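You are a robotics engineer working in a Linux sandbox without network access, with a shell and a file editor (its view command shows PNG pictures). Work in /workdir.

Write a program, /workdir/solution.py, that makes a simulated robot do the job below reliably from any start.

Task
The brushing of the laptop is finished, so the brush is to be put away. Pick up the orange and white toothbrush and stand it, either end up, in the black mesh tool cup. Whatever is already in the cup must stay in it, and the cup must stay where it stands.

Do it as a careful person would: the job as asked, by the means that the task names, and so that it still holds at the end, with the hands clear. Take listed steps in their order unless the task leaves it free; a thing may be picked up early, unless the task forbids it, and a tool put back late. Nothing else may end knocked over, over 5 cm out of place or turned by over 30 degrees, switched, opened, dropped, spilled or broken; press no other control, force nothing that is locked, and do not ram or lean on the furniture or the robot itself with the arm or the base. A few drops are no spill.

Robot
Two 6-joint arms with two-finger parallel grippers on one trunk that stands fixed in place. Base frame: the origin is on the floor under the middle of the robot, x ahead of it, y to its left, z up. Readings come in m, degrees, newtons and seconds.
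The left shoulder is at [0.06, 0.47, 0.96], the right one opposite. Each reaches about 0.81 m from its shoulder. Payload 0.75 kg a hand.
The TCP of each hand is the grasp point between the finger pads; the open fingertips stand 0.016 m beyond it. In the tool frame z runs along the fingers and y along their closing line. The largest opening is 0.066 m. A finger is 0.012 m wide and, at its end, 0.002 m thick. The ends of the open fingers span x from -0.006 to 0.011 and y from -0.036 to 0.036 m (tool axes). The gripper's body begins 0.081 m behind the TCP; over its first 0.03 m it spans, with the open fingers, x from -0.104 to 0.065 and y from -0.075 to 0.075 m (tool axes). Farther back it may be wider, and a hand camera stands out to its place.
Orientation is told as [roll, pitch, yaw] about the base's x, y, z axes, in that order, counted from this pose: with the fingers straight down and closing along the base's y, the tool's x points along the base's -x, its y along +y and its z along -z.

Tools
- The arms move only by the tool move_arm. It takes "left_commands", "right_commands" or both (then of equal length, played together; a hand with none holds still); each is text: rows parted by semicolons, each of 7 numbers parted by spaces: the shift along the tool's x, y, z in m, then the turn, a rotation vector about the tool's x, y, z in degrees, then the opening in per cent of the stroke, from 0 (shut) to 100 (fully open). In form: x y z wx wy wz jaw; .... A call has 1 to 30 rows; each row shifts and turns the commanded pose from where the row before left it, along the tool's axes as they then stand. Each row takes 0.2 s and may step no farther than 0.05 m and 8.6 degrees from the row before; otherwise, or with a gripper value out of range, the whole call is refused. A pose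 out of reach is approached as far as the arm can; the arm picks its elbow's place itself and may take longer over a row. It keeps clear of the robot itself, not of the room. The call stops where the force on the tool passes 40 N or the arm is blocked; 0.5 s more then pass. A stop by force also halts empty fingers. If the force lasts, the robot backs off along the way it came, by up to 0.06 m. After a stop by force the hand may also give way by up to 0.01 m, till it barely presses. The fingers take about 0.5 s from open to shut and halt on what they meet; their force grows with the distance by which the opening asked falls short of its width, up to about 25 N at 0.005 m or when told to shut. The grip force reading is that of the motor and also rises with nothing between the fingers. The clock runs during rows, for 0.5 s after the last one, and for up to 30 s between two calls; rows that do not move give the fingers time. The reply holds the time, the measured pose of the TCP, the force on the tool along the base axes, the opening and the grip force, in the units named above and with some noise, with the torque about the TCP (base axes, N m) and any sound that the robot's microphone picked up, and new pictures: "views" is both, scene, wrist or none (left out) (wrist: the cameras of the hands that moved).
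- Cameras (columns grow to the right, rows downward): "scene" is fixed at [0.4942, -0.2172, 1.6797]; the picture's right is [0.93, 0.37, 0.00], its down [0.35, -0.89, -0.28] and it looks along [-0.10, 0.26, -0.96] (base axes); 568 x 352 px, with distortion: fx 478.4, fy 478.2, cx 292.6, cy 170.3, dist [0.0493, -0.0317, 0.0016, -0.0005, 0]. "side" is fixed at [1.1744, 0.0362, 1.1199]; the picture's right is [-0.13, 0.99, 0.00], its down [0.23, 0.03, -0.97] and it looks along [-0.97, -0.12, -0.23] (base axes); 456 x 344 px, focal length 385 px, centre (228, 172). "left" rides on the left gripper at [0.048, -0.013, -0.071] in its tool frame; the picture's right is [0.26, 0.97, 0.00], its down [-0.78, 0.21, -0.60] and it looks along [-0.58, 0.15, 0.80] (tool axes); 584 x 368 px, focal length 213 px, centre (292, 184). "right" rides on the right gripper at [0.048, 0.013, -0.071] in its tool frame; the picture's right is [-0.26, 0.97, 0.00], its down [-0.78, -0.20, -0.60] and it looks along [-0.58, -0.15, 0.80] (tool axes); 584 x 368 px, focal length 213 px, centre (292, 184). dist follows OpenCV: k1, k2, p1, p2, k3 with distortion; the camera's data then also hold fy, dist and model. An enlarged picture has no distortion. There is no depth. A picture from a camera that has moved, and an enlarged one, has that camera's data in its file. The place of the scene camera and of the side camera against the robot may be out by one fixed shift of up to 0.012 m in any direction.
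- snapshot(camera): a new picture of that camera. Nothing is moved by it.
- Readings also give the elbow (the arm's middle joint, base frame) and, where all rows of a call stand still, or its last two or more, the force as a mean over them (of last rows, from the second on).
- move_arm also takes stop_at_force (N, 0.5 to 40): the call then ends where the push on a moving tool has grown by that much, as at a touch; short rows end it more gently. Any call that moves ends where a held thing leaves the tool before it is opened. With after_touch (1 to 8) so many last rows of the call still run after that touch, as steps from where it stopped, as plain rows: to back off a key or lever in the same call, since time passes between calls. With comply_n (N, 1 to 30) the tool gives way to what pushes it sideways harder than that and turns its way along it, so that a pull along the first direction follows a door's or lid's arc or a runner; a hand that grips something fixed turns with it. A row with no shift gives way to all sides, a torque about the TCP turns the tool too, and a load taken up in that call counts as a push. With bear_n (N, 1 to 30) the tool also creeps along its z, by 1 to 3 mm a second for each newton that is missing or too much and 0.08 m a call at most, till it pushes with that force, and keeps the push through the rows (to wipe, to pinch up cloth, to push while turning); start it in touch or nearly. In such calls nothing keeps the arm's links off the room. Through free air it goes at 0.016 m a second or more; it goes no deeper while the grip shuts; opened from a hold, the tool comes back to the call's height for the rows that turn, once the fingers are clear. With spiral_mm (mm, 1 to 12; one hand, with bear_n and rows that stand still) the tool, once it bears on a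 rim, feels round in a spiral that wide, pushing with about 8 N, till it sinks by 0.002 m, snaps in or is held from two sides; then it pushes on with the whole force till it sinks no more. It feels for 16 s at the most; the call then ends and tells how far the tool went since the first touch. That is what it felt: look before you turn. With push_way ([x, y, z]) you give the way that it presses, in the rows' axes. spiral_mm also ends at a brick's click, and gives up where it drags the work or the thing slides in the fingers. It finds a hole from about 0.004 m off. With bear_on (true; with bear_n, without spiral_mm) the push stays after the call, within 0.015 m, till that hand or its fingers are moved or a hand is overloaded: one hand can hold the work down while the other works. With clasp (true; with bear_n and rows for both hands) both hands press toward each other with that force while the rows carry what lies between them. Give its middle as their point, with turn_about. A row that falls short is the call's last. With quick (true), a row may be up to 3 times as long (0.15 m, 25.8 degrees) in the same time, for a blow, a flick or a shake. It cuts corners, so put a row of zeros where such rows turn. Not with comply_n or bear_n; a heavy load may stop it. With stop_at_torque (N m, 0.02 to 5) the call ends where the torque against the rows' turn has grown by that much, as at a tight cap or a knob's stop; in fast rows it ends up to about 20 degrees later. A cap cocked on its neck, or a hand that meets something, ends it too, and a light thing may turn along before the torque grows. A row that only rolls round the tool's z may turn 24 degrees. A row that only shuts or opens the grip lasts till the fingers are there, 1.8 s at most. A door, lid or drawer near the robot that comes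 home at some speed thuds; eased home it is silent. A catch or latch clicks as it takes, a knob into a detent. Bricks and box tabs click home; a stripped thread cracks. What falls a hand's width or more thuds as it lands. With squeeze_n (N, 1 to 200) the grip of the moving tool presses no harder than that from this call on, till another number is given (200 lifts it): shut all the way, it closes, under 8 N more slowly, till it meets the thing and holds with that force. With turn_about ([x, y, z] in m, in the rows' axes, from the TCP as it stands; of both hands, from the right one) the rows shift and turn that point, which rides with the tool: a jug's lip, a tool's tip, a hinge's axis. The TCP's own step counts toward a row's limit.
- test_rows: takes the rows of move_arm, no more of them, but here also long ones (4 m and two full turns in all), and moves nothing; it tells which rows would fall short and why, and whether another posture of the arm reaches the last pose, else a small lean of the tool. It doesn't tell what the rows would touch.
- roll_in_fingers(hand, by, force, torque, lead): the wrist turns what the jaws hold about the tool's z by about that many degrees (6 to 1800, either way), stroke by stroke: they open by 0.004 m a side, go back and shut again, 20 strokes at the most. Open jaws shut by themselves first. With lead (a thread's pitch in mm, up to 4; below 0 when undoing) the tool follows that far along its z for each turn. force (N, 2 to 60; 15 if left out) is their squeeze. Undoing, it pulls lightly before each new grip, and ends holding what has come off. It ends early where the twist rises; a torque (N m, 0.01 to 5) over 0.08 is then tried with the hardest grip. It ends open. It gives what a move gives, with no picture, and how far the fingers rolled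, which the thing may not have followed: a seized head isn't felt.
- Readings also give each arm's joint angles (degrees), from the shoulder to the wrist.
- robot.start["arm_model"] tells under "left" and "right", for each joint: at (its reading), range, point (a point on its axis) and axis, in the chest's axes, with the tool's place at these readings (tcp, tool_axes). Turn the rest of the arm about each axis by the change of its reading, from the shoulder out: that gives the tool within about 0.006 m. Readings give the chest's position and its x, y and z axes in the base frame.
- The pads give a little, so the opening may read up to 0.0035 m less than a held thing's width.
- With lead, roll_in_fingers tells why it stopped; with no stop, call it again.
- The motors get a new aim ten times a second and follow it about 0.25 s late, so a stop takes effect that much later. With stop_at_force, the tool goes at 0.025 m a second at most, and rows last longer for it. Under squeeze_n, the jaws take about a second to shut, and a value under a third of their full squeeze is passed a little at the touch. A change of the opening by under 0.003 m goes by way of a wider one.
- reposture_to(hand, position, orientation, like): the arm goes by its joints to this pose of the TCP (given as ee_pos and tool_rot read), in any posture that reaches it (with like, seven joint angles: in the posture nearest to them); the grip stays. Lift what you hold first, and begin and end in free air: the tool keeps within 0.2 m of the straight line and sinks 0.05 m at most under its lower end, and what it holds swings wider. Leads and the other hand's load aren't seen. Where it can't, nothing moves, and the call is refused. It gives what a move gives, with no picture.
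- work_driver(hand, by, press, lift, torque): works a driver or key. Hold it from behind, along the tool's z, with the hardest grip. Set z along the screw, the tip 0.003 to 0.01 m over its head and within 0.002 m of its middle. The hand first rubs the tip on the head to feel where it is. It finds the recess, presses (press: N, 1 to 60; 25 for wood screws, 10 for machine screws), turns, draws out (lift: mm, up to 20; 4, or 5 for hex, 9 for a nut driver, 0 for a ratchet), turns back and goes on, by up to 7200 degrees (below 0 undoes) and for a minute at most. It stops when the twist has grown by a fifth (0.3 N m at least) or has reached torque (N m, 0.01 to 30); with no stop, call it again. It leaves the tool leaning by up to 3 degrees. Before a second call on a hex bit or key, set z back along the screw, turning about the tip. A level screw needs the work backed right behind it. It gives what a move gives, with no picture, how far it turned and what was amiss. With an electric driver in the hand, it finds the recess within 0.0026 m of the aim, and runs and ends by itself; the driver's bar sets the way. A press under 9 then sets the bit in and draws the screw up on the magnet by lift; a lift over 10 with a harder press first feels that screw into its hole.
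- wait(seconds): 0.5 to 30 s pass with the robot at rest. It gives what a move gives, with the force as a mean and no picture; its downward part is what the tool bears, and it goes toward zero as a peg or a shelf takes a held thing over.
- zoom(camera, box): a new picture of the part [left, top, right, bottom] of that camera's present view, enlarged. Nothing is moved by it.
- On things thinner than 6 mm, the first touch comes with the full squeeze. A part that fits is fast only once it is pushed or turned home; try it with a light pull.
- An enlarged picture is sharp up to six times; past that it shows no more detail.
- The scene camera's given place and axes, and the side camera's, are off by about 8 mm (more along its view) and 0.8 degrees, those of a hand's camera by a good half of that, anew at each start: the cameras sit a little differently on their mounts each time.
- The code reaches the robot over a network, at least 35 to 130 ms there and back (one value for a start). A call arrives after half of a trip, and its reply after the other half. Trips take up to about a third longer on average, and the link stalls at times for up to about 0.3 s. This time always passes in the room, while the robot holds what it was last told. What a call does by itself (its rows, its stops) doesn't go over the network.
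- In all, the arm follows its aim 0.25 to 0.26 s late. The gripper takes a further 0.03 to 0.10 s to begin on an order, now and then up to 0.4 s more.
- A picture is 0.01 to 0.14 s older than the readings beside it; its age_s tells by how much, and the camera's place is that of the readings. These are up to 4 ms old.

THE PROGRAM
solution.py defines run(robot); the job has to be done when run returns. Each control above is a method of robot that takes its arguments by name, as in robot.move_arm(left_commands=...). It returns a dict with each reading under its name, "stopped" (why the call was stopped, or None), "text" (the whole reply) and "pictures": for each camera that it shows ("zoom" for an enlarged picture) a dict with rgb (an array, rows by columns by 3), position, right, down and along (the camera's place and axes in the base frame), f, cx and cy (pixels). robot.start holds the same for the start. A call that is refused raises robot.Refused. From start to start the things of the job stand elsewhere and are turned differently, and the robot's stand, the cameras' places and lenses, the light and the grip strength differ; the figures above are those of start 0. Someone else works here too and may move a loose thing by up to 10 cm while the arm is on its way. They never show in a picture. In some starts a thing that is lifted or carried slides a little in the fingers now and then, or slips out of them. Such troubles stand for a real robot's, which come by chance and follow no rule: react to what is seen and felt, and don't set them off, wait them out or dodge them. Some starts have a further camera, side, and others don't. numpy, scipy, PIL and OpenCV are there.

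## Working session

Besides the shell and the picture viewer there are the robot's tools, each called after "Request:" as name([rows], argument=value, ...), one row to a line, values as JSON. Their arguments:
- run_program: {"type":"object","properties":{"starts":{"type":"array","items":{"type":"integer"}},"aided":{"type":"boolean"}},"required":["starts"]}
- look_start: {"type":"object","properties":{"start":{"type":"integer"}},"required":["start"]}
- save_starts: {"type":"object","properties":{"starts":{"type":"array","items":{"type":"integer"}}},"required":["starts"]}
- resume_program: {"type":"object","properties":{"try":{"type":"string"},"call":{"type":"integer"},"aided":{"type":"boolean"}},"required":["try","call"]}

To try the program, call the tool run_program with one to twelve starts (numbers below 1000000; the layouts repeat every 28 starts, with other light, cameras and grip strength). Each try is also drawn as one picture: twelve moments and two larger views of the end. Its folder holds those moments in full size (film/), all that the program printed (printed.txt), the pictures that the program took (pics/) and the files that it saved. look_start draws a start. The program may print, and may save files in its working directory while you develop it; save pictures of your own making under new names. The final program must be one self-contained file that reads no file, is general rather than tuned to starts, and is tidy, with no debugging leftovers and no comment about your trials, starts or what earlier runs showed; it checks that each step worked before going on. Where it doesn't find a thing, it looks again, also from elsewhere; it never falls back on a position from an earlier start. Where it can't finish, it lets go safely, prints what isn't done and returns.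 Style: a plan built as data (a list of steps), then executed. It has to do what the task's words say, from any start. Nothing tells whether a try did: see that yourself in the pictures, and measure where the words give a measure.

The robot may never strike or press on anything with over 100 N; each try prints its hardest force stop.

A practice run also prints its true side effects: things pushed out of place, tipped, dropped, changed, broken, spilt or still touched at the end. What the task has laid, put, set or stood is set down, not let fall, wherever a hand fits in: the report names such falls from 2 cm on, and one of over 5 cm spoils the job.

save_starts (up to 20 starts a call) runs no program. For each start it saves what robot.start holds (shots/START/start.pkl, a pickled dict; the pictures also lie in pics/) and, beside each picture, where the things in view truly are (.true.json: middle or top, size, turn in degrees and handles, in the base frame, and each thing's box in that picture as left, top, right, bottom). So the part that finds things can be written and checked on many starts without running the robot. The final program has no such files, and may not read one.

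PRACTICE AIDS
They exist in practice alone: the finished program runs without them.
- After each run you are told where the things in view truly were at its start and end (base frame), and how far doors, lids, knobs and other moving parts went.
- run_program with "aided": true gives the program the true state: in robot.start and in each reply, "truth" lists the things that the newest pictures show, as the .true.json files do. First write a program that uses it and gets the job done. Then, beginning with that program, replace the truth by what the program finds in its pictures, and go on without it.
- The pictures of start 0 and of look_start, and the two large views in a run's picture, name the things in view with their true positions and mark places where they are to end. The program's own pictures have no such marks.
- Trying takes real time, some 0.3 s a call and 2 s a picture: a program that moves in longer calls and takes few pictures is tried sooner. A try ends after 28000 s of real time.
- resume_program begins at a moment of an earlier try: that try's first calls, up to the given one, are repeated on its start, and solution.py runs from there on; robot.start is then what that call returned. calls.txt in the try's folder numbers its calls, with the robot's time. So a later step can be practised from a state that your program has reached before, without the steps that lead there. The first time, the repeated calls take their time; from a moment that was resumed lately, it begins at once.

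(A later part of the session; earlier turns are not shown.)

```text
   step 1.6 [-3.132  1.921  7.787] [-9.9, 8.1, 3.3]
   step 6.2 [-2.232  2.421  1.487] [-17.1, 17.0, 1.5]
   step 2.4 [-1.332  1.821 -0.713] [-16.5, 16.9, 2.2]
   step 0.4 [-0.932  1.121 -0.913] [-15.0, 15.1, 4.6]
   step 0.3 [-0.632  0.621 -1.113] [-13.4, 13.5, 4.8]
down 42.9 brush [0.508, -0.117, 0.864] -25.0 83 [0.77, 0.958] cup [0.53, -0.13, 0.82] tcp [ 0.491 -0.102  0.914] centre in hand [-0.031 -0.004  0.045] 0.0107 31.0 [-13.4, 13.5, 4.8]
end 47.4 brush [0.51, -0.116, 0.858] -27.0 84 [0.769, 0.946] cup [0.53, -0.13, 0.82] tcp [ 0.474 -0.043  0.956] centre in hand [-0.03  -0.005  0.123] 0.0298 0.3 [15.1, -16.0, -2.5]

start 8: the program ran to its end; ended at 55 s after 48 calls; force stops 0; side effects: none; picture: runs/006_start8/film.png
truly, at the start (base frame, m): orange toothbrush middle [0.582, 0.047, 0.777], turned 8.0 degrees; mesh tool cup middle [0.58, -0.08, 0.82], turned -90.0 degrees; teal precision screwdriver middle [0.574, -0.096, 0.84], turned -98.0 degrees; grey precision screwdriver middle [0.59, -0.073, 0.83], turned -143.0 degrees; wad of old tape middle [0.569, -0.161, 0.775]; right click key middle [0.541, 0.277, 0.787], slid to -0.0 (shut 0.0, open 0.001); right arrow key middle [0.597, 0.155, 0.787], slid to -0.0 (shut 0.0, open 0.001); down arrow key middle [0.598, 0.176, 0.787], slid to -0.0 (shut 0.0, open 0.001); page down key middle [0.609, 0.155, 0.787], slid to -0.0 (shut 0.0, open 0.001); left arrow key middle [0.598, 0.196, 0.787], slid to -0.0 (shut 0.0, open 0.001); up arrow key middle [0.61, 0.175, 0.787], slid to -0.0 (shut 0.0, open 0.001); page up key middle [0.61, 0.196, 0.787], slid to -0.0 (shut 0.0, open 0.001); right ctrl key middle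 [0.608, 0.215, 0.787], slid to -0.0 (shut 0.0, open 0.001); right shift key middle [0.625, 0.169, 0.787], slid to -0.0 (shut 0.0, open 0.001); touchpad middle [0.568, 0.296, 0.787], slid to -0.0 (shut 0.0, open 0.001); menu key middle [0.609, 0.233, 0.787], slid to -0.0 (shut 0.0, open 0.001)
truly, at the end (base frame, m): orange toothbrush middle [0.581, 0.055, 0.778], turned 6.0 degrees; mesh tool cup middle [0.583, -0.084, 0.82], turned -92.0 degrees; teal precision screwdriver middle [0.576, -0.084, 0.836], turned -88.0 degrees; grey precision screwdriver middle [0.591, -0.072, 0.831], turned -116.0 degrees; right arrow key middle [0.597, 0.155, 0.787], slid to -0.0 (shut 0.0, open 0.001); page down key middle [0.609, 0.155, 0.787], slid to -0.0 (shut 0.0, open 0.001); wad of old tape middle [0.569, -0.161, 0.775]; down arrow key middle [0.598, 0.176, 0.787], slid to -0.0 (shut 0.0, open 0.001); up arrow key middle [0.61, 0.175, 0.787], slid to -0.0 (shut 0.0, open 0.001); right shift key middle [0.625, 0.169, 0.787], slid to -0.0 (shut 0.0, open 0.001); enter key middle [0.642, 0.164, 0.787], slid to -0.0 (shut 0.0, open 0.001); backslash key middle [0.66, 0.156, 0.787], slid to -0.0 (shut 0.0, open 0.001); left arrow key middle [0.598, 0.196, 0.787], slid to -0.0 (shut 0.0, open 0.001); page up key middle [0.61, 0.196, 0.787], slid to -0.0 (shut 0.0, open 0.001); backspace key middle [0.677, 0.158, 0.787], slid to -0.0 (shut 0.0, open 0.001); right bracket key middle [0.66, 0.178, 0.787], slid to -0.0 (shut 0.0, open 0.001)
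truly, parts that move: right click key slides from 0 (shut) to 1 (open) mm: -0 at the start, -0 to -0 on the way, -0 at the end; right arrow key slides from 0 (shut) to 1 (open) mm: -0 at the start, -0 to -0 on the way, -0 at the end; down arrow key slides from 0 (shut) to 1 (open) mm: -0 at the start, -0 to -0 on the way, -0 at the end; page down key slides from 0 (shut) to 1 (open) mm: -0 at the start, -0 to -0 on the way, -0 at the end; left arrow key slides from 0 (shut) to 1 (open) mm: -0 at the start, -0 to -0 on the way, -0 at the end; up arrow key slides from 0 (shut) to 1 (open) mm: -0 at the start, -0 to -0 on the way, -0 at the end; page up key slides from 0 (shut) to 1 (open) mm: -0 at the start, -0 to -0 on the way, -0 at the end; right ctrl key slides from 0 (shut) to 1 (open) mm: -0 at the start, -0 to -0 on the way, -0 at the end
rr [ 0.002 -0.001 -0.004]
shut 20.4 brush [0.581, 0.055, 0.778] 6.0 53 [0.766, 0.79] cup [0.58, -0.08, 0.82] tcp [0.531 0.038 0.782] centre in hand [-0.034  0.009  0.04 ] 0.0001 17.6 [-14.3, 20.2, 6.1]
lift 21.8 brush [0.581, 0.055, 0.778] 6.0 53 [0.766, 0.79] cup [0.58, -0.08, 0.82] tcp [0.529 0.041 0.82 ] centre in hand [-0.008  0.006  0.067] 0.0001 17.0 [16.4, -21.1, -8.7]
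lift 24.2 brush [0.581, 0.055, 0.778] 6.0 53 [0.766, 0.79] cup [0.58, -0.08, 0.82] tcp [0.491 0.036 0.978] centre in hand [0.076 0.004 0.206] 0.0001 17.1 [-1.3, 4.3, -8.6]
insert 0.023975244349333562 0.023975244349333562 [ 40.48   52.452  -0.     49.914  45.357  36.714 106.488] [ 41.456  38.182  -0.     50.371  34.594  46.742 120.945] [ 0.251 -0.773 -0.582]
above 32.7 brush [0.581, 0.055, 0.778] 6.0 53 [0.766, 0.79] cup [0.58, -0.08, 0.82] tcp [ 0.515 -0.038  1.031] centre in hand [-0.26  -0.027  0.095] 0.0001 17.5 [2.4, -1.3, 0.7]
in 34.4 brush [0.581, 0.055, 0.778] 6.0 53 [0.766, 0.79] cup [0.58, -0.08, 0.82] tcp [ 0.524 -0.047  0.994] centre in hand [-0.237 -0.024  0.058] 0.0001 16.7 [5.4, -5.0, 6.6]
   step 6.3 [-6.49   4.116 20.448] [-9.5, 6.3, 4.1]
   step 4.5 [-6.39   4.216 15.848] [-17.4, 14.0, 1.9]
   step 3.5 [-6.19   3.916 12.348] [-20.2, 17.0, 0.8]
   step 3.6 [-5.69   3.516  8.748] [-20.0, 18.2, 1.8]
   step 1.7 [-4.89   3.716  7.148] [-17.1, 15.1, 2.0]
   step 3.5 [-4.09   3.216  3.748] [-21.1, 16.7, 2.1]
   step -0.2 [-3.19   2.416  4.248] [-11.3, 9.3, 3.2]
   step 2.8 [-2.59   2.516  1.448] [-10.8, 8.3, 3.9]
   step 6.9 [-2.39   2.616 -5.652] [-21.4, 17.7, 2.6]
   step 1.7 [-1.99   2.116 -7.252] [-18.5, 15.2, 2.9]
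   step 3.1 [ -1.59    1.716 -10.352] [-19.8, 16.0, 3.0]
   step 2.3 [  0.21    1.416 -12.252] [-21.5, 16.3, 2.3]
   step 3.8 [  0.31    0.916 -16.152] [-20.2, 16.1, 2.7]
   step 2.9 [  0.61    1.016 -19.052] [-19.2, 15.5, 3.1]
   step 4.0 [  2.61    0.316 -22.652] [-22.1, 16.9, 2.4]
   step 2.1 [  2.31    0.016 -24.852] [-19.6, 15.5, 3.8]
   step 1.6 [  3.91   -0.384 -26.052] [-21.0, 17.0, 3.8]
   step 0.8 [  4.61   -1.084 -26.652] [-21.3, 16.8, 6.1]
   step 0.3 [  5.61   -2.084 -26.652] [-14.9, 11.7, 5.9]
down 50.9 brush [0.581, 0.055, 0.778] 6.0 53 [0.766, 0.79] cup [0.581, -0.081, 0.82] tcp [ 0.547 -0.055  0.888] centre in hand [-0.157 -0.028 -0.012] 0.0001 17.8 [-14.9, 11.7, 5.9]
end 55.3 brush [0.581, 0.055, 0.778] 6.0 53 [0.766, 0.79] cup [0.583, -0.084, 0.82] tcp [0.529 0.007 0.93 ] centre in hand [-0.151 -0.03   0.068] 0.0302 0.2 [18.7, -14.6, -4.5]

start 9: the program ran to its end; ended at 49 s after 39 calls; force stops 1, the hardest at 40 N; side effects: none; picture: runs/006_start9/film.png
truly, at the start (base frame, m): orange toothbrush middle [0.574, -0.023, 0.777], turned -1.0 degrees; mesh tool cup middle [0.53, -0.13, 0.82], turned -90.0 degrees; teal precision screwdriver middle [0.524, -0.146, 0.84], turned -98.0 degrees; grey precision screwdriver middle [0.54, -0.123, 0.83], turned -143.0 degrees; right arrow key middle [0.547, 0.106, 0.787], slid to -0.0 (shut 0.0, open 0.001); right click key middle [0.49, 0.227, 0.787], slid to -0.0 (shut 0.0, open 0.001); down arrow key middle [0.548, 0.126, 0.787], slid to -0.0 (shut 0.0, open 0.001); page down key middle [0.559, 0.105, 0.787], slid to -0.0 (shut 0.0, open 0.001); left arrow key middle [0.548, 0.146, 0.787], slid to -0.0 (shut 0.0, open 0.001); up arrow key middle [0.56, 0.125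, 0.787], slid to -0.0 (shut 0.0, open 0.001); page up key middle [0.56, 0.146, 0.787], slid to -0.0 (shut 0.0, open 0.001); wad of old tape middle [0.519, -0.211, 0.775]; right ctrl key middle [0.558, 0.165, 0.787], slid to -0.0 (shut 0.0, open 0.001); right shift key middle [0.575, 0.119, 0.787], slid to -0.0 (shut 0.0, open 0.001); menu key middle [0.559, 0.183, 0.787], slid to -0.0 (shut 0.0, open 0.001); touchpad middle [0.518, 0.246, 0.787], slid to -0.0 (shut 0.0, open 0.001)
truly, at the end (base frame, m): orange toothbrush middle [0.507, -0.115, 0.856], turned -31.0 degrees; mesh tool cup middle [0.53, -0.13, 0.82], turned -90.0 degrees; teal precision screwdriver middle [0.525, -0.145, 0.839], turned -96.0 degrees; grey precision screwdriver middle [0.542, -0.122, 0.831], turned -140.0 degrees; row of bristles middle [0.541, -0.134, 0.801], turned to -0.0 degrees (shut -55.0, open 55.0); row of bristles middle [0.542, -0.135, 0.799], turned to 0.1 degrees (shut -55.0, open 55.0); row of bristles middle [0.543, -0.136, 0.796], turned to -0.0 degrees (shut -55.0, open 55.0); row of bristles middle [0.545, -0.137, 0.794], turned to -0.0 degrees (shut -55.0, open 55.0); row of bristles middle [0.546, -0.137, 0.791], turned to -0.0 degrees (shut -55.0, open 55.0); row of bristles middle [0.548, -0.138, 0.789], turned to -0.0 degrees (shut -55.0, open 55.0); row of bristles middle [0.549, -0.139, 0.786], turned to -0.0 degrees (shut -55.0, open 55.0); row of bristles middle [0.55, -0.14, 0.784], turned to -0.0 degrees (shut -55.0, open 55.0); wad of old tape middle [0.519, -0.211, 0.775]; row of bristles middle [0.552, -0.141, 0.781], turned to -0.0 degrees (shut -55.0, open 55.0); loose letter t keycap middle [0.665, -0.185, 0.771], turned -78.0 degrees; right arrow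 key middle [0.547, 0.106, 0.787], slid to -0.0 (shut 0.0, open 0.001)
truly, parts that move: right arrow key slides from 0 (shut) to 1 (open) mm: -0 at the start, -0 to -0 on the way, -0 at the end; right click key slides from 0 (shut) to 1 (open) mm: -0 at the start, -0 to -0 on the way, -0 at the end; down arrow key slides from 0 (shut) to 1 (open) mm: -0 at the start, -0 to -0 on the way, -0 at the end; page down key slides from 0 (shut) to 1 (open) mm: -0 at the start, -0 to -0 on the way, -0 at the end; left arrow key slides from 0 (shut) to 1 (open) mm: -0 at the start, -0 to -0 on the way, -0 at the end; up arrow key slides from 0 (shut) to 1 (open) mm: -0 at the start, -0 to -0 on the way, -0 at the end; page up key slides from 0 (shut) to 1 (open) mm: -0 at the start, -0 to -0 on the way, -0 at the end; right ctrl key slides from 0 (shut) to 1 (open) mm: -0 at the start, -0 to -0 on the way, -0 at the end
[0.574, -0.023, 0.777] -1.0 83 [0.767, 0.787] cup [0.53, -0.13, 0.82] tcp [ 0.506 -0.021  0.831] centre in hand [-0.01  -0.001  0.086] 0.0359 0.0 [-12.3, -16.6, 4.3]
touch 18.8 brush [0.574, -0.023, 0.777] -1.0 83 [0.767, 0.787] cup [0.53, -0.13, 0.82] tcp [ 0.508 -0.02   0.786] centre in hand [-0.04  -0.002  0.053] 0.0364 0.1 [-13.2, -16.1, 10.8]
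touch err [ 0.003  0.002 -0.003]
STOP stopped in row 1 (right hand): the force on the tool passed its limit at 40 N (the readings are from after the stop); the commanded pose is now the measured one
shut 19.6 brush [0.575, -0.015, 0.777] 1.0 83 [0.767, 0.787] cup [0.53, -0.13, 0.82] tcp [ 0.508 -0.019  0.786] centre in hand [-0.04   0.005  0.054] 0.0262 0.1 [1.2, 0.5, -0.6]
lift 21.0 brush [0.573, -0.02, 0.816] 0.0 81 [0.805, 0.827] cup [0.53, -0.13, 0.82] tcp [ 0.505 -0.023  0.826] centre in hand [-0.041  0.004  0.054] 0.0102 22.5 [0.6, 1.4, -8.8]
lift 23.4 brush [0.536, -0.02, 0.979] 0.0 83 [0.971, 0.988] cup [0.53, -0.13, 0.82] tcp [ 0.468 -0.022  0.986] centre in hand [-0.042  0.003  0.054] 0.0102 22.9 [0.4, -0.1, -7.2]
insert 0.03481490938994435 0.03481490938994435 [31.362 22.822  0.    93.222 41.323 35.646 94.315] [ 35.505  12.534   0.     81.861  26.085  51.672 116.556] [ 0.259  0.609 -0.75 ]
above 32.1 brush [0.474, -0.101, 0.982] -21.0 105 [0.888, 1.077] cup [0.53, -0.13, 0.82] tcp [ 0.459 -0.106  1.052] centre in hand [-0.04  -0.003  0.06 ] 0.0102 22.8 [-3.7, -2.5, 2.6]
in 34.0 brush [0.488, -0.105, 0.931] -22.0 105 [0.836, 1.025] cup [0.53, -0.13, 0.82] tcp [ 0.472 -0.109  1.001] centre in hand [-0.041 -0.003  0.06 ] 0.0102 23.5 [2.5, 1.3, 5.0]
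   step 3.2 [-6.736  3.554 26.456] [2.1, 1.1, 5.3]
   step 3.4 [-6.036  3.554 23.156] [2.6, 1.7, 5.2]
   step 3.4 [-4.836  2.554 20.056] [2.3, 1.0, 5.6]
   step 2.3 [-5.336  2.054 17.656] [1.6, 2.3, 6.0]
   step 3.8 [-4.736  1.754 13.856] [2.5, 1.8, 5.5]
   step 2.0 [-3.436  0.454 12.256] [1.6, 0.5, 4.4]
   step 3.0 [-2.736  0.754  9.256] [2.0, 1.5, 5.0]
   step 2.7 [-2.636  0.954  6.456] [0.8, 0.6, 5.4]
   step 0.5 [-1.836  1.154  6.156] [-0.9, 0.4, 7.0]
   step 0.4 [-1.236  2.054  5.756] [-3.0, -0.5, 7.3]
down 43.3 brush [0.5, -0.113, 0.867] -24.0 104 [0.772, 0.961] cup [0.53, -0.13, 0.82] tcp [ 0.487 -0.117  0.938] centre in hand [-0.042 -0.004  0.058] 0.0102 23.3 [-3.0, -0.5, 7.3]
end 48.8 brush [0.507, -0.115, 0.856] -31.0 121 [0.77, 0.942] cup [0.53, -0.13, 0.82] tcp [ 0.469 -0.167  0.996] centre in hand [-0.046  0.     0.147] 0.0295 0.1 [12.8, 7.9, -0.9]

start 10: the program ran to its end; ended at 46 s after 38 calls; force stops 0; side effects: none; picture: runs/006_start10/film.png
truly, at the start (base frame, m): orange toothbrush middle [0.589, 0.089, 0.779], turned 179.0 degrees; mesh tool cup middle [0.58, -0.08, 0.82], turned -90.0 degrees; teal precision screwdriver middle [0.574, -0.096, 0.84], turned -98.0 degrees; right click key middle [0.54, 0.277, 0.787], slid to -0.0 (shut 0.0, open 0.001); right arrow key middle [0.597, 0.156, 0.787], slid to -0.0 (shut 0.0, open 0.001); down arrow key middle [0.598, 0.176, 0.787], slid to -0.0 (shut 0.0, open 0.001); left arrow key middle [0.598, 0.196, 0.787], slid to -0.0 (shut 0.0, open 0.001); touchpad middle [0.568, 0.296, 0.787], slid to -0.0 (shut 0.0, open 0.001); page down key middle [0.609, 0.155, 0.787], slid to -0.0 (shut 0.0, open 0.001); up arrow key middle [0.61, 0.175, 0.787], slid to -0.0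 (shut 0.0, open 0.001); page up key middle [0.61, 0.196, 0.787], slid to -0.0 (shut 0.0, open 0.001); right ctrl key middle [0.608, 0.215, 0.787], slid to -0.0 (shut 0.0, open 0.001); grey precision screwdriver middle [0.59, -0.073, 0.83], turned -143.0 degrees; menu key middle [0.609, 0.233, 0.787], slid to -0.0 (shut 0.0, open 0.001); right shift key middle [0.625, 0.169, 0.787], slid to -0.0 (shut 0.0, open 0.001); slash key middle [0.626, 0.203, 0.787], slid to -0.0 (shut 0.0, open 0.001)
truly, at the end (base frame, m): orange toothbrush middle [0.554, -0.059, 0.863], turned 164.0 degrees; mesh tool cup middle [0.58, -0.08, 0.82], turned -90.0 degrees; row of bristles middle [0.527, -0.052, 0.95], turned to 0.0 degrees (shut -55.0, open 55.0); row of bristles middle [0.528, -0.052, 0.947], turned to 0.0 degrees (shut -55.0, open 55.0); row of bristles middle [0.529, -0.052, 0.944], turned to 0.0 degrees (shut -55.0, open 55.0); row of bristles middle [0.53, -0.052, 0.941], turned to 0.0 degrees (shut -55.0, open 55.0); row of bristles middle [0.531, -0.053, 0.938], turned to 0.0 degrees (shut -55.0, open 55.0); row of bristles middle [0.532, -0.053, 0.935], turned to 0.0 degrees (shut -55.0, open 55.0); row of bristles middle [0.533, -0.053, 0.932], turned to 0.0 degrees (shut -55.0, open 55.0); row of bristles middle [0.534, -0.054, 0.93], turned to 0.0 degrees (shut -55.0, open 55.0); row of bristles middle [0.535, -0.054, 0.927], turned to 0.0 degrees (shut -55.0, open 55.0); grey precision screwdriver middle [0.591, -0.073, 0.83], turned -142.0 degrees; teal precision screwdriver middle [0.574, -0.096, 0.84], turned -98.0 degrees; right arrow key middle [0.597, 0.156, 0.787], slid to -0.0 (shut 0.0, open 0.001); page down key middle [0.609, 0.155, 0.787], slid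 to -0.0 (shut 0.0, open 0.001); down arrow key middle [0.598, 0.176, 0.787], slid to -0.0 (shut 0.0, open 0.001)
truly, parts that move: right click key slides from 0 (shut) to 1 (open) mm: -0 at the start, -0 to -0 on the way, -0 at the end; right arrow key slides from 0 (shut) to 1 (open) mm: -0 at the start, -0 to -0 on the way, -0 at the end; down arrow key slides from 0 (shut) to 1 (open) mm: -0 at the start, -0 to -0 on the way, -0 at the end; left arrow key slides from 0 (shut) to 1 (open) mm: -0 at the start, -0 to -0 on the way, -0 at the end; touchpad slides from 0 (shut) to 1 (open) mm: -0 at the start, -0 to -0 on the way, -0 at the end; page down key slides from 0 (shut) to 1 (open) mm: -0 at the start, -0 to -0 on the way, -0 at the end; up arrow key slides from 0 (shut) to 1 (open) mm: -0 at the start, -0 to -0 on the way, -0 at the end; page up key slides from 0 (shut) to 1 (open) mm: -0 at the start, -0 to -0 on the way, -0 at the end
   0.   ] head near
low 13.0 brush [0.589, 0.089, 0.779] 179.0 1 [0.768, 0.79] cup [0.58, -0.08, 0.82] tcp [0.537 0.089 0.828] centre in hand [-0.002  0.001  0.072] 0.0356 0.1 [-12.5, 13.2, 4.7]
touch 16.8 brush [0.589, 0.089, 0.779] 179.0 1 [0.768, 0.79] cup [0.58, -0.08, 0.82] tcp [0.537 0.088 0.795] centre in hand [-0.025  0.002  0.048] 0.0363 1.3 [-14.4, 12.4, 11.0]
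touch err [ 0.002 -0.002  0.006]
shut 18.5 brush [0.591, 0.098, 0.78] -178.0 40 [0.767, 0.792] cup [0.58, -0.08, 0.82] tcp [0.539 0.089 0.794] centre in hand [-0.026  0.01   0.047] 0.0067 33.2 [-9.9, 8.6, 10.3]
lift 19.8 brush [0.587, 0.099, 0.81] -178.0 40 [0.795, 0.824] cup [0.58, -0.08, 0.82] tcp [0.535 0.092 0.825] centre in hand [-0.027  0.008  0.047] 0.0067 32.7 [5.1, -3.4, -9.3]
lift 22.2 brush [0.551, 0.092, 0.979] -179.0 41 [0.966, 0.991] cup [0.58, -0.08, 0.82] tcp [0.5   0.091 0.993] centre in hand [-0.026  0.001  0.046] 0.0067 32.2 [0.4, 2.0, -9.1]
insert 0.024145749817520358 0.024145749817520358 [ 40.6    52.483  -0.     49.552  44.118  36.935 107.609] [ 41.582  38.339  -0.     49.794  33.628  47.208 121.77 ] [ 0.253 -0.768 -0.589]
above 29.3 brush [0.534, -0.047, 0.99] 146.0 103 [0.895, 1.085] cup [0.58, -0.08, 0.82] tcp [ 0.513 -0.039  1.033] centre in hand [-0.03  -0.01   0.037] 0.0066 32.7 [6.4, -5.7, 6.1]
in 31.1 brush [0.549, -0.05, 0.941] 147.0 103 [0.846, 1.035] cup [0.58, -0.08, 0.82] tcp [ 0.527 -0.044  0.984] centre in hand [-0.031 -0.012  0.035] 0.0066 32.8 [-4.6, 3.6, 3.6]
   step 6.1 [-7.669  3.639 21.567] [-17.5, 14.4, 1.3]
   step 1.0 [-7.369  3.339 20.667] [-14.1, 11.5, 2.3]
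   step 3.0 [-6.769  2.839 17.767] [-14.3, 11.3, 3.9]
   step 3.3 [-6.369  2.639 14.467] [-13.4, 10.7, 2.7]
   step 4.9 [-5.069  2.839  9.667] [-19.9, 16.4, 1.4]
   step 1.2 [-4.569  2.039  8.667] [-11.9, 9.8, 3.4]
   step 4.2 [-4.269  1.839  4.367] [-16.2, 13.7, 2.4]
   step 2.5 [-3.569  1.739  1.967] [-19.7, 16.7, 3.0]
   step 2.7 [-3.169  1.739 -0.733] [-17.1, 13.5, 3.2]
   step 4.2 [-2.569  1.139 -4.833] [-19.4, 15.6, 2.6]
   step 0.6 [-1.669  0.339 -5.133] [-19.6, 15.8, 4.3]
   step 0.5 [-0.669 -0.561 -5.333] [-19.4, 16.9, 4.9]
down 42.0 brush [0.566, -0.057, 0.866] 151.0 102 [0.771, 0.961] cup [0.58, -0.08, 0.82] tcp [ 0.541 -0.053  0.91 ] centre in hand [-0.034 -0.014  0.035] 0.0066 32.9 [-19.4, 16.9, 4.9]
end 46.3 brush [0.554, -0.059, 0.863] 164.0 108 [0.769, 0.956] cup [0.58, -0.08, 0.82] tcp [0.524 0.006 0.951] centre in hand [-0.028 -0.001  0.111] 0.0295 0.1 [17.8, -14.5, -2.6]

start 11: the program ran to its end; ended at 63 s after 52 calls; force stops 0; side effects: none; picture: runs/006_start11/film.png
truly, at the start (base frame, m): orange toothbrush middle [0.527, -0.036, 0.777], turned -18.0 degrees; mesh tool cup middle [0.53, -0.13, 0.82], turned -90.0 degrees; teal precision screwdriver middle [0.524, -0.146, 0.84], turned -98.0 degrees; grey precision screwdriver middle [0.54, -0.123, 0.83], turned -143.0 degrees; wad of old tape middle [0.519, -0.211, 0.775]; right arrow key middle [0.547, 0.106, 0.787], slid to -0.0 (shut 0.0, open 0.001); right click key middle [0.49, 0.227, 0.787], slid to -0.0 (shut 0.0, open 0.001); down arrow key middle [0.548, 0.126, 0.787], slid to -0.0 (shut 0.0, open 0.001); left arrow key middle [0.548, 0.146, 0.787], slid to -0.0 (shut 0.0, open 0.001); page down key middle [0.559, 0.105, 0.787], slid to -0.0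 (shut 0.0, open 0.001); up arrow key middle [0.56, 0.125, 0.787], slid to -0.0 (shut 0.0, open 0.001); page up key middle [0.56, 0.146, 0.787], slid to -0.0 (shut 0.0, open 0.001); right ctrl key middle [0.558, 0.165, 0.787], slid to -0.0 (shut 0.0, open 0.001); right shift key middle [0.575, 0.119, 0.787], slid to -0.0 (shut 0.0, open 0.001); touchpad middle [0.518, 0.246, 0.787], slid to -0.0 (shut 0.0, open 0.001); menu key middle [0.559, 0.183, 0.787], slid to -0.0 (shut 0.0, open 0.001)
truly, at the end (base frame, m): orange toothbrush middle [0.527, -0.036, 0.777], turned -18.0 degrees; mesh tool cup middle [0.53, -0.13, 0.82], turned -90.0 degrees; teal precision screwdriver middle [0.528, -0.144, 0.837], turned -98.0 degrees; grey precision screwdriver middle [0.544, -0.121, 0.831], turned -132.0 degrees; wad of old tape middle [0.519, -0.211, 0.775]; row of bristles middle [0.591, -0.054, 0.776], turned to -0.0 degrees (shut -55.0, open 55.0); row of bristles middle [0.594, -0.055, 0.776], turned to -0.0 degrees (shut -55.0, open 55.0); row of bristles middle [0.597, -0.056, 0.776], turned to -0.0 degrees (shut -55.0, open 55.0); row of bristles middle [0.6, -0.057, 0.776], turned to -0.0 degrees (shut -55.0, open 55.0); row of bristles middle [0.602, -0.058, 0.776], turned to -0.0 degrees (shut -55.0, open 55.0); row of bristles middle [0.605, -0.059, 0.776], turned to -0.0 degrees (shut -55.0, open 55.0); row of bristles middle [0.608, -0.06, 0.776], turned to -0.0 degrees (shut -55.0, open 55.0); row of bristles middle [0.611, -0.061, 0.776], turned to -0.0 degrees (shut -55.0, open 55.0); row of bristles middle [0.614, -0.062, 0.776], turned to -0.0 degrees (shut -55.0, open 55.0); loose letter t keycap middle [0.665, -0.185, 0.771], turned -78.0 degrees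; right arrow key middle [0.547, 0.106, 0.787], slid to -0.0 (shut 0.0, open 0.001)
truly, parts that move: right arrow key slides from 0 (shut) to 1 (open) mm: -0 at the start, -0 to -0 on the way, -0 at the end; right click key slides from 0 (shut) to 1 (open) mm: -0 at the start, -0 to -0 on the way, -0 at the end; down arrow key slides from 0 (shut) to 1 (open) mm: -0 at the start, -0 to -0 on the way, -0 at the end; left arrow key slides from 0 (shut) to 1 (open) mm: -0 at the start, -0 to -0 on the way, -0 at the end; page down key slides from 0 (shut) to 1 (open) mm: -0 at the start, -0 to -0 on the way, -0 at the end; up arrow key slides from 0 (shut) to 1 (open) mm: -0 at the start, -0 to -0 on the way, -0 at the end; page up key slides from 0 (shut) to 1 (open) mm: -0 at the start, -0 to -0 on the way, -0 at the end; right ctrl key slides from 0 (shut) to 1 (open) mm: -0 at the start, -0 to -0 on the way, -0 at the end
ouch err [0.002 0.004 0.014]
shut 24.1 brush [0.527, -0.034, 0.778] -18.0 70 [0.767, 0.789] cup [0.53, -0.13, 0.82] tcp [ 0.479 -0.015  0.803] centre in hand [-0.018 -0.004  0.054] 0.0 26.0 [-7.4, -13.1, 4.8]
lift 25.3 brush [0.527, -0.036, 0.777] -18.0 83 [0.767, 0.787] cup [0.53, -0.13, 0.82] tcp [ 0.477 -0.021  0.833] centre in hand [0.003 0.001 0.077] 0.0 25.9 [-1.8, -5.4, -8.4]
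lift 27.7 brush [0.527, -0.036, 0.777] -18.0 83 [0.767, 0.787] cup [0.53, -0.13, 0.82] tcp [ 0.443 -0.003  1.006] centre in hand [ 0.1   -0.013  0.225] 0.0 25.8 [-0.7, -4.1, -8.6]
insert 0.02809278177848132 0.02809278177848132 [31.053 24.025  0.    94.715 44.704 32.909 91.833] [ 35.195  12.591   0.     84.891  27.323  48.06  116.045] [ 0.274  0.611 -0.742]
above 38.3 brush [0.527, -0.036, 0.777] -18.0 83 [0.767, 0.787] cup [0.53, -0.13, 0.82] tcp [ 0.462 -0.106  1.037] centre in hand [-0.109 -0.011  0.254] 0.0 25.7 [-3.8, -2.7, 1.2]
in 40.3 brush [0.527, -0.036, 0.777] -18.0 83 [0.767, 0.787] cup [0.53, -0.13, 0.82] tcp [ 0.473 -0.109  0.985] centre in hand [-0.075 -0.007  0.213] 0.0 25.6 [3.3, 3.0, 7.8]
   step 3.5 [-6.288  3.653 27.36 ] [4.0, 2.5, 6.2]
   step 2.7 [-6.088  2.353 24.76 ] [3.1, 2.2, 6.5]
   step 3.1 [-5.388  2.853 21.66 ] [4.0, 1.9, 6.6]
   step 3.1 [-3.988  2.153 18.86 ] [3.5, 2.7, 6.2]
   step 2.4 [-3.588  2.153 16.46 ] [3.5, 3.2, 7.4]
   step 3.4 [-2.888  2.353 13.06 ] [3.3, 1.7, 6.8]
   step 2.4 [-2.688  1.153 10.76 ] [3.2, 3.6, 6.8]
   step 3.6 [-1.488  0.753  7.36 ] [3.8, 2.4, 6.7]
   step 2.8 [-1.588  0.453  4.46 ] [4.3, 2.7, 6.6]
   step 2.7 [-0.688  0.353  1.86 ] [2.8, 2.3, 6.4]
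   step 3.2 [ 0.212 -0.147 -1.14 ] [3.9, 2.6, 5.9]
   step 3.2 [ 0.312 -1.047 -4.34 ] [4.5, 2.1, 5.8]
   step 3.2 [ 1.112 -1.447 -7.44 ] [2.6, 1.9, 6.0]
   step 2.8 [  1.612  -1.347 -10.24 ] [3.6, 2.7, 6.1]
   step 3.5 [  2.012  -1.247 -13.74 ] [5.1, 1.8, 6.1]
   step 3.3 [  3.012  -2.347 -16.74 ] [1.8, 1.9, 5.5]
   step 3.4 [  3.312  -2.847 -20.14 ] [-1.0, -0.1, 4.9]
   step 2.5 [  4.012  -2.847 -22.54 ] [0.5, 0.7, 6.2]
   step 2.0 [  5.112  -2.847 -24.34 ] [2.9, 2.2, 6.9]
   step 0.4 [  5.312  -2.247 -24.74 ] [-0.5, 0.4, 8.9]
down 57.9 brush [0.527, -0.036, 0.777] -18.0 83 [0.767, 0.787] cup [0.53, -0.13, 0.82] tcp [ 0.497 -0.123  0.892] centre in hand [-0.006 -0.011  0.147] 0.0 25.9 [-0.5, 0.4, 8.9]
end 62.9 brush [0.527, -0.036, 0.777] -18.0 83 [0.767, 0.787] cup [0.53, -0.13, 0.82] tcp [ 0.477 -0.172  0.951] centre in hand [-0.001 -0.01   0.226] 0.03 0.1 [15.6, 8.8, -2.5]

start 12: the program ran to its end; ended at 54 s after 47 calls; force stops 0; side effects: none; picture: runs/006_start12/film.png
truly, at the start (base frame, m): orange toothbrush middle [0.541, -0.005, 0.777], turned -160.0 degrees; mesh tool cup middle [0.53, -0.13, 0.82], turned -90.0 degrees; teal precision screwdriver middle [0.524, -0.146, 0.84], turned -98.0 degrees; grey precision screwdriver middle [0.54, -0.123, 0.83], turned -143.0 degrees; right arrow key middle [0.547, 0.106, 0.787], slid to -0.0 (shut 0.0, open 0.001); right click key middle [0.49, 0.227, 0.787], slid to -0.0 (shut 0.0, open 0.001); down arrow key middle [0.548, 0.126, 0.787], slid to -0.0 (shut 0.0, open 0.001); page down key middle [0.559, 0.105, 0.787], slid to -0.0 (shut 0.0, open 0.001); left arrow key middle [0.548, 0.146, 0.787], slid to -0.0 (shut 0.0, open 0.001); up arrow key middle [0.56, 0.125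, 0.787], slid to -0.0 (shut 0.0, open 0.001); page up key middle [0.56, 0.146, 0.787], slid to -0.0 (shut 0.0, open 0.001); right ctrl key middle [0.558, 0.165, 0.787], slid to -0.0 (shut 0.0, open 0.001); right shift key middle [0.575, 0.119, 0.787], slid to -0.0 (shut 0.0, open 0.001); menu key middle [0.559, 0.183, 0.787], slid to -0.0 (shut 0.0, open 0.001); touchpad middle [0.518, 0.246, 0.787], slid to -0.0 (shut 0.0, open 0.001); slash key middle [0.576, 0.153, 0.787], slid to -0.0 (shut 0.0, open 0.001)
truly, at the end (base frame, m): orange toothbrush middle [0.541, 0.003, 0.777], turned -160.0 degrees; mesh tool cup middle [0.53, -0.13, 0.82], turned -90.0 degrees; teal precision screwdriver middle [0.527, -0.143, 0.837], turned -97.0 degrees; grey precision screwdriver middle [0.543, -0.121, 0.831], turned -132.0 degrees; wad of old tape middle [0.519, -0.211, 0.775]; row of bristles middle [0.455, -0.029, 0.782], turned to -0.0 degrees (shut -55.0, open 55.0); row of bristles middle [0.458, -0.028, 0.782], turned to -0.0 degrees (shut -55.0, open 55.0); row of bristles middle [0.461, -0.027, 0.782], turned to 0.0 degrees (shut -55.0, open 55.0); row of bristles middle [0.464, -0.026, 0.782], turned to 0.0 degrees (shut -55.0, open 55.0); row of bristles middle [0.467, -0.025, 0.782], turned to 0.0 degrees (shut -55.0, open 55.0); row of bristles middle [0.469, -0.024, 0.782], turned to 0.0 degrees (shut -55.0, open 55.0); row of bristles middle [0.472, -0.023, 0.781], turned to 0.0 degrees (shut -55.0, open 55.0); row of bristles middle [0.475, -0.022, 0.781], turned to 0.0 degrees (shut -55.0, open 55.0); row of bristles middle [0.478, -0.021, 0.781], turned to 0.0 degrees (shut -55.0, open 55.0); loose letter t keycap middle [0.665, -0.185, 0.771], turned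 -78.0 degrees; right arrow key middle [0.547, 0.106, 0.787], slid to -0.0 (shut 0.0, open 0.001)
truly, parts that move: right arrow key slides from 0 (shut) to 1 (open) mm: -0 at the start, -0 to -0 on the way, -0 at the end; right click key slides from 0 (shut) to 1 (open) mm: -0 at the start, -0 to -0 on the way, -0 at the end; down arrow key slides from 0 (shut) to 1 (open) mm: -0 at the start, -0 to -0 on the way, -0 at the end; page down key slides from 0 (shut) to 1 (open) mm: -0 at the start, -0 to -0 on the way, -0 at the end; left arrow key slides from 0 (shut) to 1 (open) mm: -0 at the start, -0 to -0 on the way, -0 at the end; up arrow key slides from 0 (shut) to 1 (open) mm: -0 at the start, -0 to -0 on the way, -0 at the end; page up key slides from 0 (shut) to 1 (open) mm: -0 at the start, -0 to -0 on the way, -0 at the end; right ctrl key slides from 0 (shut) to 1 (open) mm: -0 at the start, -0 to -0 on the way, -0 at the end
4]
shut 18.9 brush [0.541, 0.003, 0.777] -160.0 139 [0.761, 0.793] cup [0.53, -0.13, 0.82] tcp [ 0.493 -0.019  0.798] centre in hand [-0.024  0.01   0.051] 0.0001 25.5 [-8.1, -12.2, 5.3]
lift 20.3 brush [0.541, 0.003, 0.777] -160.0 139 [0.761, 0.793] cup [0.53, -0.13, 0.82] tcp [ 0.491 -0.022  0.836] centre in hand [-0.002  0.023  0.078] 0.0001 25.7 [6.6, 10.5, -7.9]
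lift 22.7 brush [0.541, 0.003, 0.777] -160.0 139 [0.761, 0.793] cup [0.53, -0.13, 0.82] tcp [ 0.454 -0.035  0.995] centre in hand [0.081 0.064 0.214] 0.0001 26.0 [0.4, -1.1, -8.0]
insert 0.02814128611268497 0.02814128611268497 [31.151 23.848  0.    95.146 45.263 32.28  91.965] [ 35.311  12.345   0.     85.359  27.337  47.383 116.673] [ 0.281  0.613 -0.739]
above 30.7 brush [0.541, 0.003, 0.777] -160.0 139 [0.761, 0.793] cup [0.53, -0.13, 0.82] tcp [ 0.462 -0.107  1.036] centre in hand [-0.081 -0.004  0.28 ] 0.0001 26.3 [-4.9, -4.2, 0.8]
in 32.6 brush [0.541, 0.003, 0.777] -160.0 139 [0.761, 0.793] cup [0.53, -0.13, 0.82] tcp [ 0.474 -0.112  0.987] centre in hand [-0.045 -0.003  0.244] 0.0001 26.2 [2.9, 1.4, 5.8]
   step 2.9 [-8.693  3.753 26.613] [2.6, 2.5, 6.5]
   step 3.7 [-7.893  3.853 23.013] [2.7, 1.2, 5.9]
   step 3.1 [-7.293  3.853 19.913] [2.0, 1.4, 6.1]
   step 3.1 [-6.193  2.853 17.113] [3.0, 3.1, 6.5]
   step 4.7 [-5.293  2.753 12.513] [-0.3, 0.4, 6.0]
   step 1.3 [-4.293  2.753 11.413] [3.5, 1.5, 6.7]
   step 2.7 [-3.893  2.253  8.813] [2.4, 1.2, 4.8]
   step 2.9 [-2.893  2.353  6.013] [2.7, 1.5, 5.5]
   step 3.1 [-2.493  2.153  2.913] [2.8, 1.8, 5.8]
   step 3.1 [-1.593  2.153 -0.087] [2.7, 1.3, 4.7]
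   step 2.5 [-1.093  1.953 -2.487] [3.0, 2.0, 5.5]
   step 2.9 [-0.493  0.853 -5.187] [1.9, 0.9, 4.8]
   step 2.9 [ 0.007  0.853 -8.087] [1.4, 1.6, 5.6]
   step 4.0 [  1.107  -0.047 -11.887] [2.1, 2.1, 6.5]
   step 2.6 [  1.407  -0.147 -14.487] [1.0, 1.2, 5.7]
   step 2.5 [  2.007   0.153 -16.987] [2.6, 1.2, 5.3]
   step 3.2 [  2.507  -0.847 -20.087] [3.2, 2.8, 5.7]
   step 2.8 [  3.007  -1.447 -22.787] [0.7, 1.1, 5.6]
   step 2.1 [  3.407  -1.447 -24.887] [2.7, 1.4, 6.5]
   step 1.6 [  3.507  -1.147 -26.587] [-4.6, -2.6, 7.0]
down 49.2 brush [0.541, 0.003, 0.777] -160.0 139 [0.761, 0.793] cup [0.53, -0.13, 0.82] tcp [ 0.495 -0.122  0.891] centre in hand [ 0.023 -0.001  0.174] 0.0001 25.4 [-4.6, -2.6, 7.0]
end 53.6 brush [0.541, 0.003, 0.777] -160.0 139 [0.761, 0.793] cup [0.53, -0.13, 0.82] tcp [ 0.476 -0.172  0.952] centre in hand [ 0.026 -0.002  0.254] 0.0301 0.1 [14.4, 7.8, -3.4]

start 13: the program ran to its end; ended at 51 s after 40 calls; force stops 0; side effects: none; picture: runs/006_start13/film.png
truly, at the start (base frame, m): orange toothbrush middle [0.521, -0.032, 0.777], turned 5.0 degrees; mesh tool cup middle [0.53, -0.13, 0.82], turned -90.0 degrees; teal precision screwdriver middle [0.524, -0.146, 0.84], turned -98.0 degrees; grey precision screwdriver middle [0.54, -0.123, 0.83], turned -143.0 degrees; right arrow key middle [0.547, 0.106, 0.787], slid to -0.0 (shut 0.0, open 0.001); right click key middle [0.49, 0.227, 0.787], slid to -0.0 (shut 0.0, open 0.001); down arrow key middle [0.548, 0.126, 0.787], slid to -0.0 (shut 0.0, open 0.001); page down key middle [0.559, 0.105, 0.787], slid to -0.0 (shut 0.0, open 0.001); left arrow key middle [0.548, 0.146, 0.787], slid to -0.0 (shut 0.0, open 0.001); up arrow key middle [0.56,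 0.125, 0.787], slid to -0.0 (shut 0.0, open 0.001); wad of old tape middle [0.519, -0.211, 0.775]; page up key middle [0.56, 0.146, 0.787], slid to -0.0 (shut 0.0, open 0.001); right ctrl key middle [0.558, 0.165, 0.787], slid to -0.0 (shut 0.0, open 0.001); right shift key middle [0.575, 0.119, 0.787], slid to -0.0 (shut 0.0, open 0.001); touchpad middle [0.518, 0.246, 0.787], slid to -0.0 (shut 0.0, open 0.001); slash key middle [0.576, 0.153, 0.787], slid to -0.0 (shut 0.0, open 0.001)
truly, at the end (base frame, m): orange toothbrush middle [0.507, -0.114, 0.857], turned -32.0 degrees; mesh tool cup middle [0.53, -0.13, 0.82], turned -90.0 degrees; teal precision screwdriver middle [0.524, -0.145, 0.839], turned -98.0 degrees; grey precision screwdriver middle [0.541, -0.122, 0.83], turned -142.0 degrees; row of bristles middle [0.54, -0.133, 0.801], turned to -0.0 degrees (shut -55.0, open 55.0); row of bristles middle [0.541, -0.134, 0.799], turned to -0.0 degrees (shut -55.0, open 55.0); row of bristles middle [0.547, -0.137, 0.789], turned to -0.0 degrees (shut -55.0, open 55.0); row of bristles middle [0.548, -0.138, 0.786], turned to -0.0 degrees (shut -55.0, open 55.0); wad of old tape middle [0.519, -0.211, 0.775]; row of bristles middle [0.551, -0.14, 0.781], turned to -0.0 degrees (shut -55.0, open 55.0); loose letter t keycap middle [0.665, -0.185, 0.771], turned -78.0 degrees; right arrow key middle [0.547, 0.106, 0.787], slid to -0.0 (shut 0.0, open 0.001); page down key middle [0.559, 0.105, 0.787], slid to -0.0 (shut 0.0, open 0.001); down arrow key middle [0.548, 0.126, 0.787], slid to -0.0 (shut 0.0, open 0.001); memory module middle [0.765, -0.2, 0.772], turned -82.0 degrees; right shift key middle [0.575, 0.119, 0.787], slid to -0.0 (shut 0.0,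 open 0.001)
truly, parts that move: right arrow key slides from 0 (shut) to 1 (open) mm: -0 at the start, -0 to -0 on the way, -0 at the end; right click key slides from 0 (shut) to 1 (open) mm: -0 at the start, -0 to -0 on the way, -0 at the end; down arrow key slides from 0 (shut) to 1 (open) mm: -0 at the start, -0 to -0 on the way, -0 at the end; page down key slides from 0 (shut) to 1 (open) mm: -0 at the start, -0 to -0 on the way, -0 at the end; left arrow key slides from 0 (shut) to 1 (open) mm: -0 at the start, -0 to -0 on the way, -0 at the end; up arrow key slides from 0 (shut) to 1 (open) mm: -0 at the start, -0 to -0 on the way, -0 at the end; page up key slides from 0 (shut) to 1 (open) mm: -0 at the start, -0 to -0 on the way, -0 at the end; right ctrl key slides from 0 (shut) to 1 (open) mm: -0 at the start, -0 to -0 on the way, -0 at the end

plan 0.02 right [ 0.045 45.     0.   ] handle near
low 14.2 brush [0.521, -0.032, 0.777] 5.0 83 [0.767, 0.787] cup [0.53, -0.13, 0.82] tcp [ 0.468 -0.035  0.83 ] centre in hand [-0.001 -0.001  0.075] 0.036 0.0 [-8.8, -12.7, 4.5]
touch 18.6 brush [0.521, -0.032, 0.777] 5.0 83 [0.767, 0.787] cup [0.53, -0.13, 0.82] tcp [ 0.469 -0.036  0.787] centre in hand [-0.029 -0.     0.044] 0.0356 0.0 [-9.9, -12.9, 9.5]
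touch err [ 0.002  0.001 -0.002]
shut 20.4 brush [0.522, -0.031, 0.777] 7.0 83 [0.768, 0.787] cup [0.53, -0.13, 0.82] tcp [ 0.469 -0.034  0.786] centre in hand [-0.031 -0.001  0.044] 0.0107 27.4 [-3.9, -4.1, 6.7]
lift 21.8 brush [0.519, -0.037, 0.809] 7.0 82 [0.797, 0.82] cup [0.53, -0.13, 0.82] tcp [ 0.467 -0.039  0.818] centre in hand [-0.031 -0.003  0.043] 0.0108 27.9 [0.4, 0.7, -9.1]
lift 24.2 brush [0.482, -0.041, 0.979] 7.0 83 [0.97, 0.989] cup [0.53, -0.13, 0.82] tcp [ 0.43  -0.042  0.989] centre in hand [-0.03  -0.004  0.044] 0.0108 27.7 [1.2, 1.0, -7.5]
insert 0.02797898862768435 0.02797898862768435 [30.937 24.291  0.    94.065 44.11  33.962 91.154] [ 35.054  12.966   0.     84.178  27.497  49.126 114.705] [ 0.263  0.611 -0.747]
above 32.6 brush [0.474, -0.102, 0.985] -25.0 105 [0.891, 1.08] cup [0.53, -0.13, 0.82] tcp [ 0.464 -0.107  1.037] centre in hand [-0.029 -0.003  0.045] 0.0108 28.1 [-11.8, -8.5, -5.5]
in 34.7 brush [0.487, -0.103, 0.94] -20.0 106 [0.846, 1.034] cup [0.53, -0.13, 0.82] tcp [ 0.476 -0.11   0.991] centre in hand [-0.028 -0.004  0.045] 0.0108 27.9 [1.5, 1.1, 6.4]
   step 2.4 [-6.573  4.365 26.689] [2.2, 1.7, 6.2]
   step 2.5 [-5.673  3.465 24.389] [1.3, 0.8, 5.2]
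   step 3.4 [-4.973  3.165 21.089] [2.7, 1.8, 6.4]
   step 3.0 [-4.173  2.365 18.289] [2.1, 1.9, 5.1]
   step 3.5 [-3.473  2.665 14.789] [1.4, 0.6, 6.0]
   step 3.5 [-3.373  2.465 11.189] [2.1, 1.5, 5.7]
   step 2.9 [-3.373  1.565  8.289] [0.1, -0.3, 5.2]
   step 2.7 [-2.573  1.565  5.689] [-0.4, 0.0, 5.0]
   step 2.7 [-1.373  0.965  3.289] [2.4, 1.5, 5.9]
   step 2.8 [-0.873  0.065  0.589] [0.2, 1.0, 5.1]
   step 0.4 [-0.173  0.665  0.289] [-0.1, -0.4, 7.8]
   step 0.0 [0.327 1.565 0.289] [-2.6, -0.8, 9.1]
down 46.0 brush [0.501, -0.112, 0.866] -26.0 106 [0.772, 0.96] cup [0.53, -0.13, 0.82] tcp [ 0.492 -0.119  0.918] centre in hand [-0.027 -0.005  0.045] 0.0107 28.0 [-2.6, -0.8, 9.1]
end 50.5 brush [0.507, -0.114, 0.857] -32.0 120 [0.771, 0.943] cup [0.53, -0.13, 0.82] tcp [ 0.472 -0.169  0.974] centre in hand [-0.03   0.002  0.13 ] 0.0292 0.0 [14.0, 8.2, -2.8]
```

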